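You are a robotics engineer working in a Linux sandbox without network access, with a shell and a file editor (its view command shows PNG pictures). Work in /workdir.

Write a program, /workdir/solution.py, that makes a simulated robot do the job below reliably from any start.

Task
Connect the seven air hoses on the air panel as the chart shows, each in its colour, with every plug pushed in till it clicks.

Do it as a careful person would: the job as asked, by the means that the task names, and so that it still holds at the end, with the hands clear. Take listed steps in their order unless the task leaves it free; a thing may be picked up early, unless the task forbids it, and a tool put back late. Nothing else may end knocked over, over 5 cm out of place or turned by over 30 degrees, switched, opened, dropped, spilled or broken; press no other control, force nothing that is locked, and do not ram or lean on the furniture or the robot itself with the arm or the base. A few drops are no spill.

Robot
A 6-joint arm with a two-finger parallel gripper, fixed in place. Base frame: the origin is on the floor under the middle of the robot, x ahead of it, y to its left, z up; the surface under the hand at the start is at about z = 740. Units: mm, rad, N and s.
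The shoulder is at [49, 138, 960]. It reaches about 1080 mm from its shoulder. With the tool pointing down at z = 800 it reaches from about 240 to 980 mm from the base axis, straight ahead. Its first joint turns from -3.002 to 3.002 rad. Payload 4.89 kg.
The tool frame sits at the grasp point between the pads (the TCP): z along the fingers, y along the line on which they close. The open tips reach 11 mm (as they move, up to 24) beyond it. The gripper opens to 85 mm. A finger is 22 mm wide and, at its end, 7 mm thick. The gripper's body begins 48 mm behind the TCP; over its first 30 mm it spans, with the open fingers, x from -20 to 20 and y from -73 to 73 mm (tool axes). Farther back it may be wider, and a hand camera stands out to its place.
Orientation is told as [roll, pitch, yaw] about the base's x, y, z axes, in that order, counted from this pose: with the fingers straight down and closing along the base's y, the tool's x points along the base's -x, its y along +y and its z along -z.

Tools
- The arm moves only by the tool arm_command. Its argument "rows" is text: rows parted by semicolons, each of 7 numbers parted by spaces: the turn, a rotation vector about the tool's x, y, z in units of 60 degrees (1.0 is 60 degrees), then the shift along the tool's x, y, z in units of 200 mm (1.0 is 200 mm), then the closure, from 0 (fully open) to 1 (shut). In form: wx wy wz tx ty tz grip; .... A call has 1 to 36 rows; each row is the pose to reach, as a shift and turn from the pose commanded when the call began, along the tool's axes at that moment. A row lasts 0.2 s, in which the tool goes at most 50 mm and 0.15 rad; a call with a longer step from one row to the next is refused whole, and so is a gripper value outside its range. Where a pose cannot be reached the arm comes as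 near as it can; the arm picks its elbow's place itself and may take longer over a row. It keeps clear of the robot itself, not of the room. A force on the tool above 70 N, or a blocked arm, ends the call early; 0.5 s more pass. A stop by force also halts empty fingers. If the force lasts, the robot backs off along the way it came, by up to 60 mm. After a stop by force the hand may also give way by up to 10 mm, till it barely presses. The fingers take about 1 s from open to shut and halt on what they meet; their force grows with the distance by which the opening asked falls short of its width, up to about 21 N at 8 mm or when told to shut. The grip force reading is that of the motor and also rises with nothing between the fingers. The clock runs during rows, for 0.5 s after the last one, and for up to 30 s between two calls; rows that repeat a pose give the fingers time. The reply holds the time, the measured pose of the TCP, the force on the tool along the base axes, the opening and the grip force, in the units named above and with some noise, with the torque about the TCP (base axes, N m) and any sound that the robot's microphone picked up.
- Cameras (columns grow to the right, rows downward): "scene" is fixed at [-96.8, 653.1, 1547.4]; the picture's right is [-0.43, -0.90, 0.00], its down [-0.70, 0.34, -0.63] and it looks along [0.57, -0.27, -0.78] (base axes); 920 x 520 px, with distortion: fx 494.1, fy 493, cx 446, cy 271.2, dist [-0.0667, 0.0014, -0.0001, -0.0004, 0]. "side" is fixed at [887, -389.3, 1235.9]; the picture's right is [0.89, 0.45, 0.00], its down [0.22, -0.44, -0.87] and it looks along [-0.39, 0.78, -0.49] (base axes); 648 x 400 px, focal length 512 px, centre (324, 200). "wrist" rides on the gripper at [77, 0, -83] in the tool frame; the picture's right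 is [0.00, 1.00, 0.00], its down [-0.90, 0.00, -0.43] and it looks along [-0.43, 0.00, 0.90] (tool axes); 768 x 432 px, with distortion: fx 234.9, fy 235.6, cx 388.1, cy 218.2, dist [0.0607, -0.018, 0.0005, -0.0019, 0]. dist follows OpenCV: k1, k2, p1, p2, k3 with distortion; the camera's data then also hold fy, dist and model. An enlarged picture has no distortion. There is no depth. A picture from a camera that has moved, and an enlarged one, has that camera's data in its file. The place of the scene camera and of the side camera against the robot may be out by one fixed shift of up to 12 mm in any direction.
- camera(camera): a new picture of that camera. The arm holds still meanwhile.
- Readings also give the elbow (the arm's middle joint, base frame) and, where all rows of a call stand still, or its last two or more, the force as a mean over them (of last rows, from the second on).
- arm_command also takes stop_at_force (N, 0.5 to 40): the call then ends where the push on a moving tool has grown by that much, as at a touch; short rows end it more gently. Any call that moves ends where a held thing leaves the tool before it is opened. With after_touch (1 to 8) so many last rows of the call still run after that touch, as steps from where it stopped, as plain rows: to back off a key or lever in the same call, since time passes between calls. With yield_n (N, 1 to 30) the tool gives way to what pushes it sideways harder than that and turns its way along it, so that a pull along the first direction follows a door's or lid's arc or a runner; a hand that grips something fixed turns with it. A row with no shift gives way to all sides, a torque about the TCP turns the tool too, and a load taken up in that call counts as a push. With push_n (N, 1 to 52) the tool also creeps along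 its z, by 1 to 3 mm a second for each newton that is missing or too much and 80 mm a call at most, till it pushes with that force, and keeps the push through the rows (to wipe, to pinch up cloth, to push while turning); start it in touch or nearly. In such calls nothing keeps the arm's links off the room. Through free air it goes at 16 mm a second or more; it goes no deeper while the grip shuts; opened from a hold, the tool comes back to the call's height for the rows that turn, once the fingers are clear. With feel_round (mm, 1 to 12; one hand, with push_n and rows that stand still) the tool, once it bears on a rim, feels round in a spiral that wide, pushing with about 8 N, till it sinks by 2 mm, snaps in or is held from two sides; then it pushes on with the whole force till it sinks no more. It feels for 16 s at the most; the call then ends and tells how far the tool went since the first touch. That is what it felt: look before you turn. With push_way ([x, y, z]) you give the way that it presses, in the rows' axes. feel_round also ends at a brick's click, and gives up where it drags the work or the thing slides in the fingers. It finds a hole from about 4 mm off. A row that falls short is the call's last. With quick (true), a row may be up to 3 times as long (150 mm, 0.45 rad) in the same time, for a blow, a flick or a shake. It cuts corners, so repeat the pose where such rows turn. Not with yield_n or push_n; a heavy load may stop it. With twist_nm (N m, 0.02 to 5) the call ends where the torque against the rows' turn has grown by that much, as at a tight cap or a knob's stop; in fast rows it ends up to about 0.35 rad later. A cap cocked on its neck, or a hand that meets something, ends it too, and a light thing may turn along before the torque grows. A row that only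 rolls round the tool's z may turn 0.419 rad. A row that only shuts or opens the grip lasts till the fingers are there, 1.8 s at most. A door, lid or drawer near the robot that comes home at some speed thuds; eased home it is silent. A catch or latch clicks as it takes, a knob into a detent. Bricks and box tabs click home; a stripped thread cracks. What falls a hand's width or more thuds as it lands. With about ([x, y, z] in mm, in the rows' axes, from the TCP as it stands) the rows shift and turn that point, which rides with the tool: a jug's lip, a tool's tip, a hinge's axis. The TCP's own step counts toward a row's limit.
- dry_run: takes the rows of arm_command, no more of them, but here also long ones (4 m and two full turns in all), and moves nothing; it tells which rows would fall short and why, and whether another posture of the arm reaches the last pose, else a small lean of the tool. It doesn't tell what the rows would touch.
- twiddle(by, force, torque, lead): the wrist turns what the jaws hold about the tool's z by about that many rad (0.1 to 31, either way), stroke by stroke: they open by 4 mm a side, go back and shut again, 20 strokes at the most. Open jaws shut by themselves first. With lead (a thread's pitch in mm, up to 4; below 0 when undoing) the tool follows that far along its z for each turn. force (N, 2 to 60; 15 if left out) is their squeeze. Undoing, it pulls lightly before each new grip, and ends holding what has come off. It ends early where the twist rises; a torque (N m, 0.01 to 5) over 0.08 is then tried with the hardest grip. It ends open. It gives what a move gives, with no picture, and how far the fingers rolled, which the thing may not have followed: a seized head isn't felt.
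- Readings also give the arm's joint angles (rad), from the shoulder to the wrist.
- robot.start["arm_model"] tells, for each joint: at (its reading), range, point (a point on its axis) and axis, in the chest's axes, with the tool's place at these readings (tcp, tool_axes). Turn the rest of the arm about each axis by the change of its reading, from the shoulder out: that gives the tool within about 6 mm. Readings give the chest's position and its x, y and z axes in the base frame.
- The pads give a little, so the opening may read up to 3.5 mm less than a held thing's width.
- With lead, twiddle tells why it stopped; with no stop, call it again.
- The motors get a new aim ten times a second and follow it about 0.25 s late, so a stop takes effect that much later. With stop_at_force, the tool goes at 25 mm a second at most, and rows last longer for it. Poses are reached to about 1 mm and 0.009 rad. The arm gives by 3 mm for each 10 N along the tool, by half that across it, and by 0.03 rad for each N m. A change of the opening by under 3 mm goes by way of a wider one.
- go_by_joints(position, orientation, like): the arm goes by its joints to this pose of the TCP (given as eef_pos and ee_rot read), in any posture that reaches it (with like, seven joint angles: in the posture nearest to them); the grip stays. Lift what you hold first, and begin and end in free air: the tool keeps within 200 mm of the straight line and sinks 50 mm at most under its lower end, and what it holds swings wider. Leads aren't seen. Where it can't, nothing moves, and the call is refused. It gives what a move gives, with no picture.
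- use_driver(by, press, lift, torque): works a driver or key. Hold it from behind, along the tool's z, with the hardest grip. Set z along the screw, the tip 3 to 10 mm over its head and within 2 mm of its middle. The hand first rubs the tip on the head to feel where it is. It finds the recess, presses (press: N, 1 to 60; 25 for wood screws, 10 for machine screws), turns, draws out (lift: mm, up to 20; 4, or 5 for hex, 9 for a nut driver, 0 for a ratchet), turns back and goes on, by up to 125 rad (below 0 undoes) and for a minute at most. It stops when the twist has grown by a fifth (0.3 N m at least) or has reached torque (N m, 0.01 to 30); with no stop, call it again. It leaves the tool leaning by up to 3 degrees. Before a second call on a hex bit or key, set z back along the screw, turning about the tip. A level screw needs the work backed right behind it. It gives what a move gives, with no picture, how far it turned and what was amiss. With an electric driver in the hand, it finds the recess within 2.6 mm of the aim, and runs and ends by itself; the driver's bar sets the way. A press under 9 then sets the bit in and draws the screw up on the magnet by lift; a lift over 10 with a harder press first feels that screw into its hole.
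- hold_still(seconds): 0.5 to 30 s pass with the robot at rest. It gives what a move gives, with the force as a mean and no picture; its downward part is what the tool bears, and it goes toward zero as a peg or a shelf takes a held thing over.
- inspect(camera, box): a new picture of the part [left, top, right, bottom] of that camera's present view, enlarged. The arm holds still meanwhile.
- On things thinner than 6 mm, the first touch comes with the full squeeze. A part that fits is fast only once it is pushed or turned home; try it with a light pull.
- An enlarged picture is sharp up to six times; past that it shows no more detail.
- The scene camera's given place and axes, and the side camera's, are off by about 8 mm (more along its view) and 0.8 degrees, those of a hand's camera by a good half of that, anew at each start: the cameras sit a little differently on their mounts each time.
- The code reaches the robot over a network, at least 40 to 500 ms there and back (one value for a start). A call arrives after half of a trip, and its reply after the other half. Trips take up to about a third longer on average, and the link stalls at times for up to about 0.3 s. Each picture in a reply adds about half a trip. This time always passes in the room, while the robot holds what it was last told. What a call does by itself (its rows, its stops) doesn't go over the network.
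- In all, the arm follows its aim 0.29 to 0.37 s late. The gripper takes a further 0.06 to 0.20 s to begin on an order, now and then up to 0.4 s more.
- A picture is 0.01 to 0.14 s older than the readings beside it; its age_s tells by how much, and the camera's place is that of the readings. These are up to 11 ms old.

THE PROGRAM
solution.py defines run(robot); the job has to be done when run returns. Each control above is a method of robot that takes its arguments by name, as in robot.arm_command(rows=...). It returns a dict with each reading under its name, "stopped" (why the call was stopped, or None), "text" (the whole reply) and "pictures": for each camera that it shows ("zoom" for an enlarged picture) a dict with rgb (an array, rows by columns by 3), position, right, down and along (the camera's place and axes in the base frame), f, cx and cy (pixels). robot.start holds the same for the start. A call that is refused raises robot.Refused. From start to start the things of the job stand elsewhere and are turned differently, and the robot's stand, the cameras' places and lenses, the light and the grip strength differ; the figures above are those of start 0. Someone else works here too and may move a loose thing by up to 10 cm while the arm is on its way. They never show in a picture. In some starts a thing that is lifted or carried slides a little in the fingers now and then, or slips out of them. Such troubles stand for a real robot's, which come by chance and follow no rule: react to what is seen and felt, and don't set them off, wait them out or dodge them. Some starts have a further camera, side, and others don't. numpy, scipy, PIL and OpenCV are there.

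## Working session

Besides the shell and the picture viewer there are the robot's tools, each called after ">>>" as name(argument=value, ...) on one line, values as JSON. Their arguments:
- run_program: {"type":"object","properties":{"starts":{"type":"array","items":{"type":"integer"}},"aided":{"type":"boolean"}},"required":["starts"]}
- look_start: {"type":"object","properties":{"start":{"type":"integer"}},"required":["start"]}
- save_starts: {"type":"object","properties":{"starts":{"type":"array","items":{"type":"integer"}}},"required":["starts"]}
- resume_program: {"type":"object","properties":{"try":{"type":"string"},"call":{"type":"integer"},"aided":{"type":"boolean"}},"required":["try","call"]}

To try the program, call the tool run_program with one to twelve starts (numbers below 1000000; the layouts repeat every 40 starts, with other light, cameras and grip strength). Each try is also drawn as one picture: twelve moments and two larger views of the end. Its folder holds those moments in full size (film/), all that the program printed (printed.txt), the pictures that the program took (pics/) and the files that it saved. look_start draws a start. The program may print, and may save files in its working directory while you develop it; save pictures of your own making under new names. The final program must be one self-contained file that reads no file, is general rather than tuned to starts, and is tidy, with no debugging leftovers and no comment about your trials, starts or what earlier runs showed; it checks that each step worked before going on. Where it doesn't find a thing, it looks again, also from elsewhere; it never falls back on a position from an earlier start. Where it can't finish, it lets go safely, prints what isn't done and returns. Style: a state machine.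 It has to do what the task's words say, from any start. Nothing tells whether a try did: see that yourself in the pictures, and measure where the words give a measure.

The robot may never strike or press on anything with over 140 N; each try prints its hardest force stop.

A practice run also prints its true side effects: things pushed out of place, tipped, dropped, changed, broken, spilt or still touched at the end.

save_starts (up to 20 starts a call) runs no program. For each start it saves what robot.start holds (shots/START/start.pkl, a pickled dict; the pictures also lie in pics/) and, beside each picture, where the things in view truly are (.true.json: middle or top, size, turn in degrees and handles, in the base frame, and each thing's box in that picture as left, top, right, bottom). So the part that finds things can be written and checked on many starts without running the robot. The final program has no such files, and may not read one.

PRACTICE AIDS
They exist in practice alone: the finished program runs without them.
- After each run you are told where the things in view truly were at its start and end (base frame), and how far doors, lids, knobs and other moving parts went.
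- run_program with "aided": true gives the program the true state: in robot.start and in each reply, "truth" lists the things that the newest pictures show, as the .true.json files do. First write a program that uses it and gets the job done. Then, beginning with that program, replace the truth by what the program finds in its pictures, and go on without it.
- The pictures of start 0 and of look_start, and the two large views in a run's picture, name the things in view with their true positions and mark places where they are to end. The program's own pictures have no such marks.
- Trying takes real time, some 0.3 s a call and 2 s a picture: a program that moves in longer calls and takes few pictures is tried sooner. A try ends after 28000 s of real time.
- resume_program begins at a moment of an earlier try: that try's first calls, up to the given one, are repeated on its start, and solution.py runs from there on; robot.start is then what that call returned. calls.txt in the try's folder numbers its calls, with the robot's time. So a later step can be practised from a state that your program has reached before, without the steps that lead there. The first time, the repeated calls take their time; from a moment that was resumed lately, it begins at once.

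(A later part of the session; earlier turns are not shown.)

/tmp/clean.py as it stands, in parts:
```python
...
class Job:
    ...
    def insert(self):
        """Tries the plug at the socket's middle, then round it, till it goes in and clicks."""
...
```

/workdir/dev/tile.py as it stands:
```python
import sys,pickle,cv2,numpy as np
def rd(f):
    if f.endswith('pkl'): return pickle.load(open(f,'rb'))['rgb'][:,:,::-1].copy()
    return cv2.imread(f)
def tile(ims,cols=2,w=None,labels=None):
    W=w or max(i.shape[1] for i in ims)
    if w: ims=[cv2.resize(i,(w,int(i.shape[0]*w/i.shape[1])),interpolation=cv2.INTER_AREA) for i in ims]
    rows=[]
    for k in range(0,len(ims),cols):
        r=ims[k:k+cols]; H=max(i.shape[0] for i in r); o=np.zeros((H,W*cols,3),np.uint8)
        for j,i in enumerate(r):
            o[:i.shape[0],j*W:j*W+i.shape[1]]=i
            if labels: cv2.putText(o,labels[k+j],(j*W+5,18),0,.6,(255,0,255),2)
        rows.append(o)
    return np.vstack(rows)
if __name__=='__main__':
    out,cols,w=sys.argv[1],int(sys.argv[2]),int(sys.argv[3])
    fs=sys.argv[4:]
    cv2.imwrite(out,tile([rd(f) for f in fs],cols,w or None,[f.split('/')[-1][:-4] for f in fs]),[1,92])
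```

View /workdir/view/a.jpg

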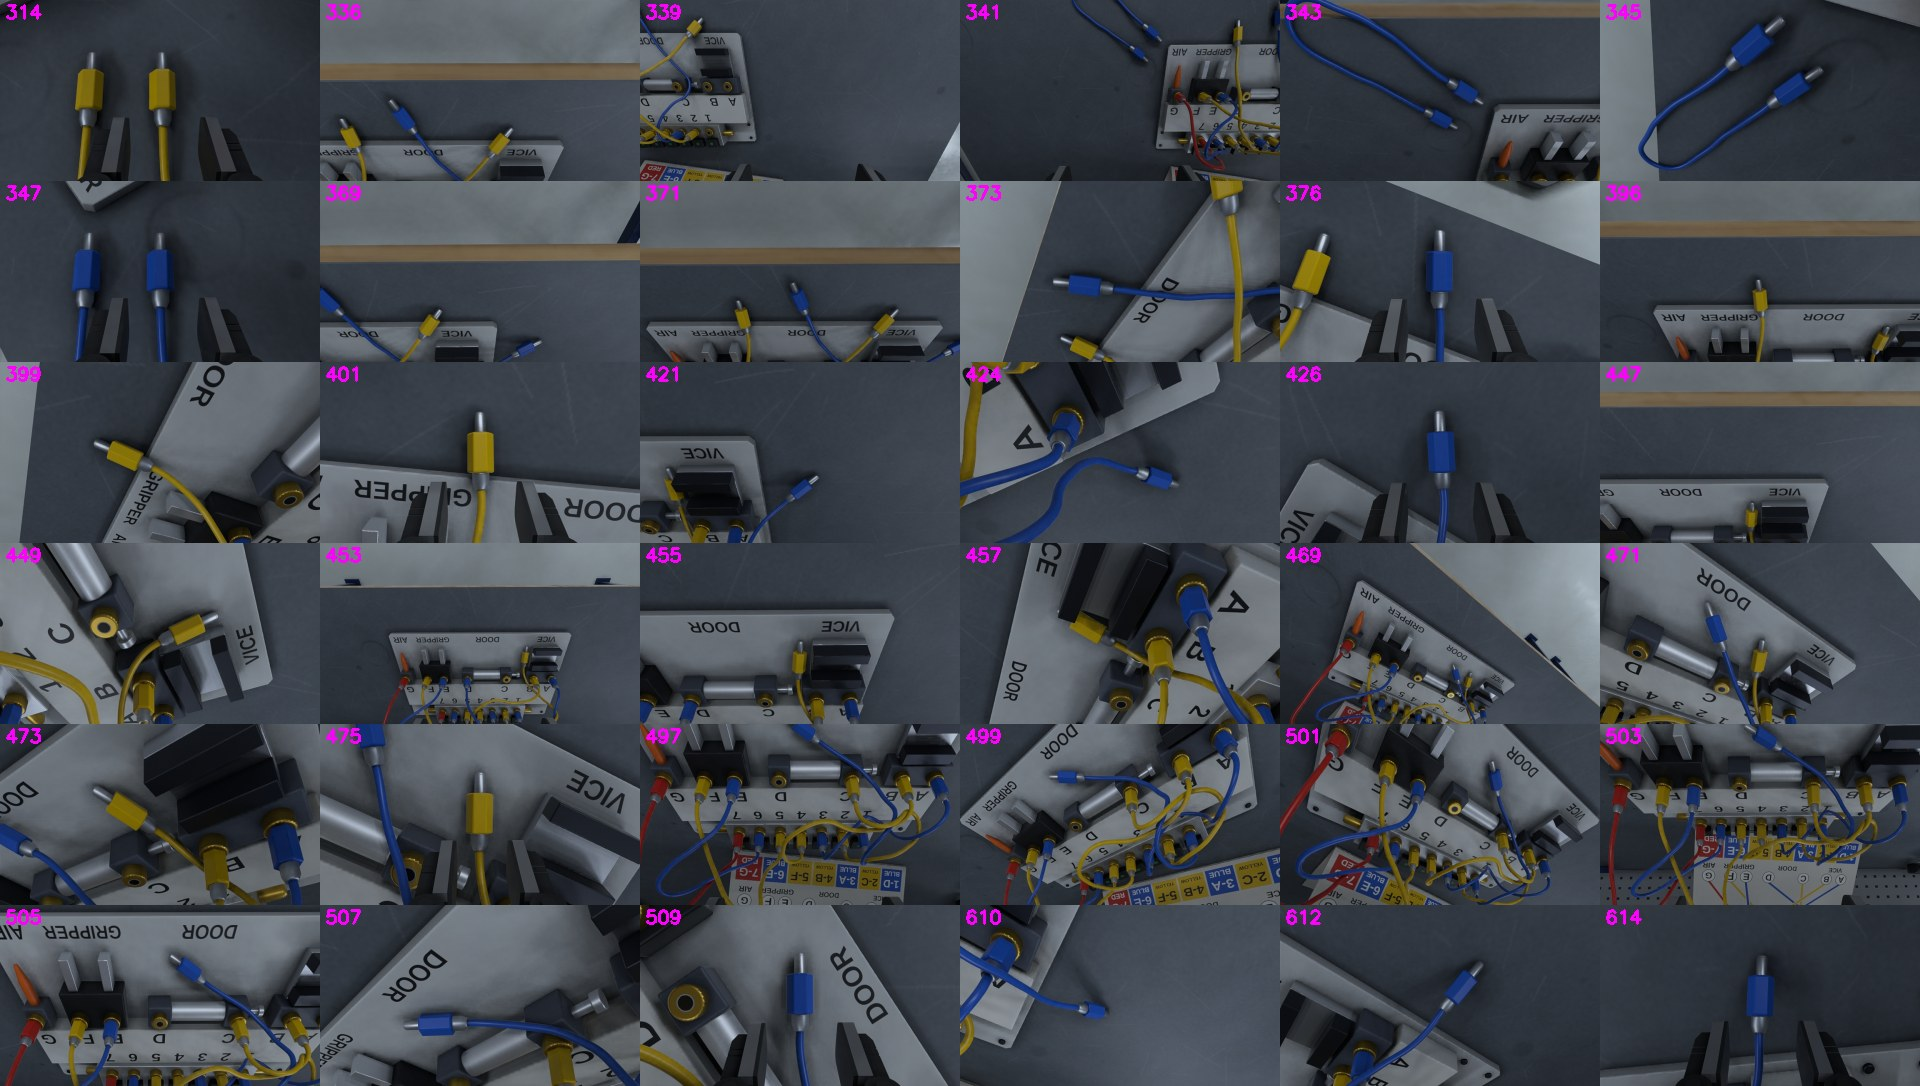

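```bash
cd /workdir && python3 - <<'EOF'
import cv2,glob,sys
sys.path.insert(0,'/workdir/dev')
from tile import tile
P='/workdir/runs/030_start8031/pics/'
a=cv2.convertScaleAbs(cv2.imread(P+'455_zoom.png'),alpha=1.8); b=cv2.convertScaleAbs(cv2.imread(P+'453_zoom.png'),alpha=1.8)
h,w=a.shape[:2]
top=tile([cv2.resize(a[h//2:,:w//2],(w,h)),cv2.resize(b[h//2:,w//4:3*w//4],(w,h))],2,700,['8031 455','8031 453'])
z=sorted(glob.glob('/workdir/runs/030_start3003/pics/*_zoom.png'),key=lambda f:int(f.split('/')[-1].split('_')[0]))
print(len(z)); z=z[7:-4]
low=tile([cv2.imread(f) for f in z],10,140,[f.split('/')[-1][:3] for f in z])
cv2.imwrite('/workdir/view/a.jpg',cv2.vconcat([top,cv2.resize(low,(top.shape[1],low.shape[0]))]),[1,90])
EOF
```

```text
87
```

View /workdir/view/a.jpg

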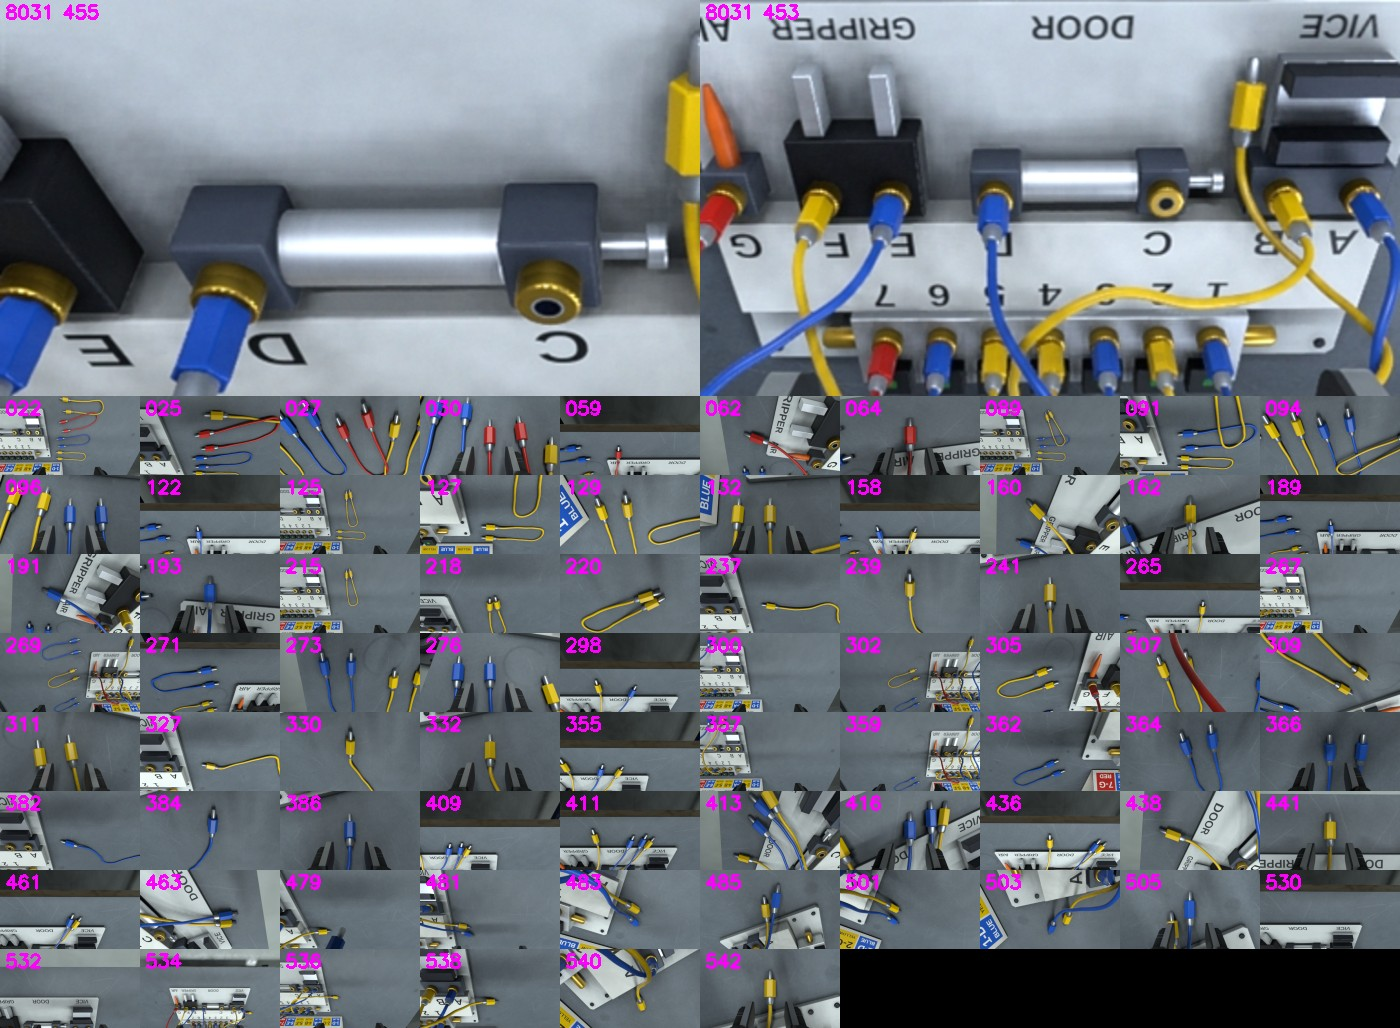

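```bash
cd /workdir && wc -l solution.py && python3 -m py_compile solution.py && echo compiled && ls -la solution.py && ls -d */ && grep -nE "open\(|np\.load|pickle|imread|imwrite|\.save\(|truth" solution.py | head; ls -dt tries/* runs/* 2>/dev/null | head -5
```

```text
1778 solution.py
compiled
-rw-r--r-- 1 agent agent 88999 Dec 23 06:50 solution.py
__pycache__/
dev/
pics/
runs/
shots/
src/
start0/
view/
runs/030_start8031
runs/030_start3003
runs/030_start4007
runs/030_start6023
runs/030_start2002
```

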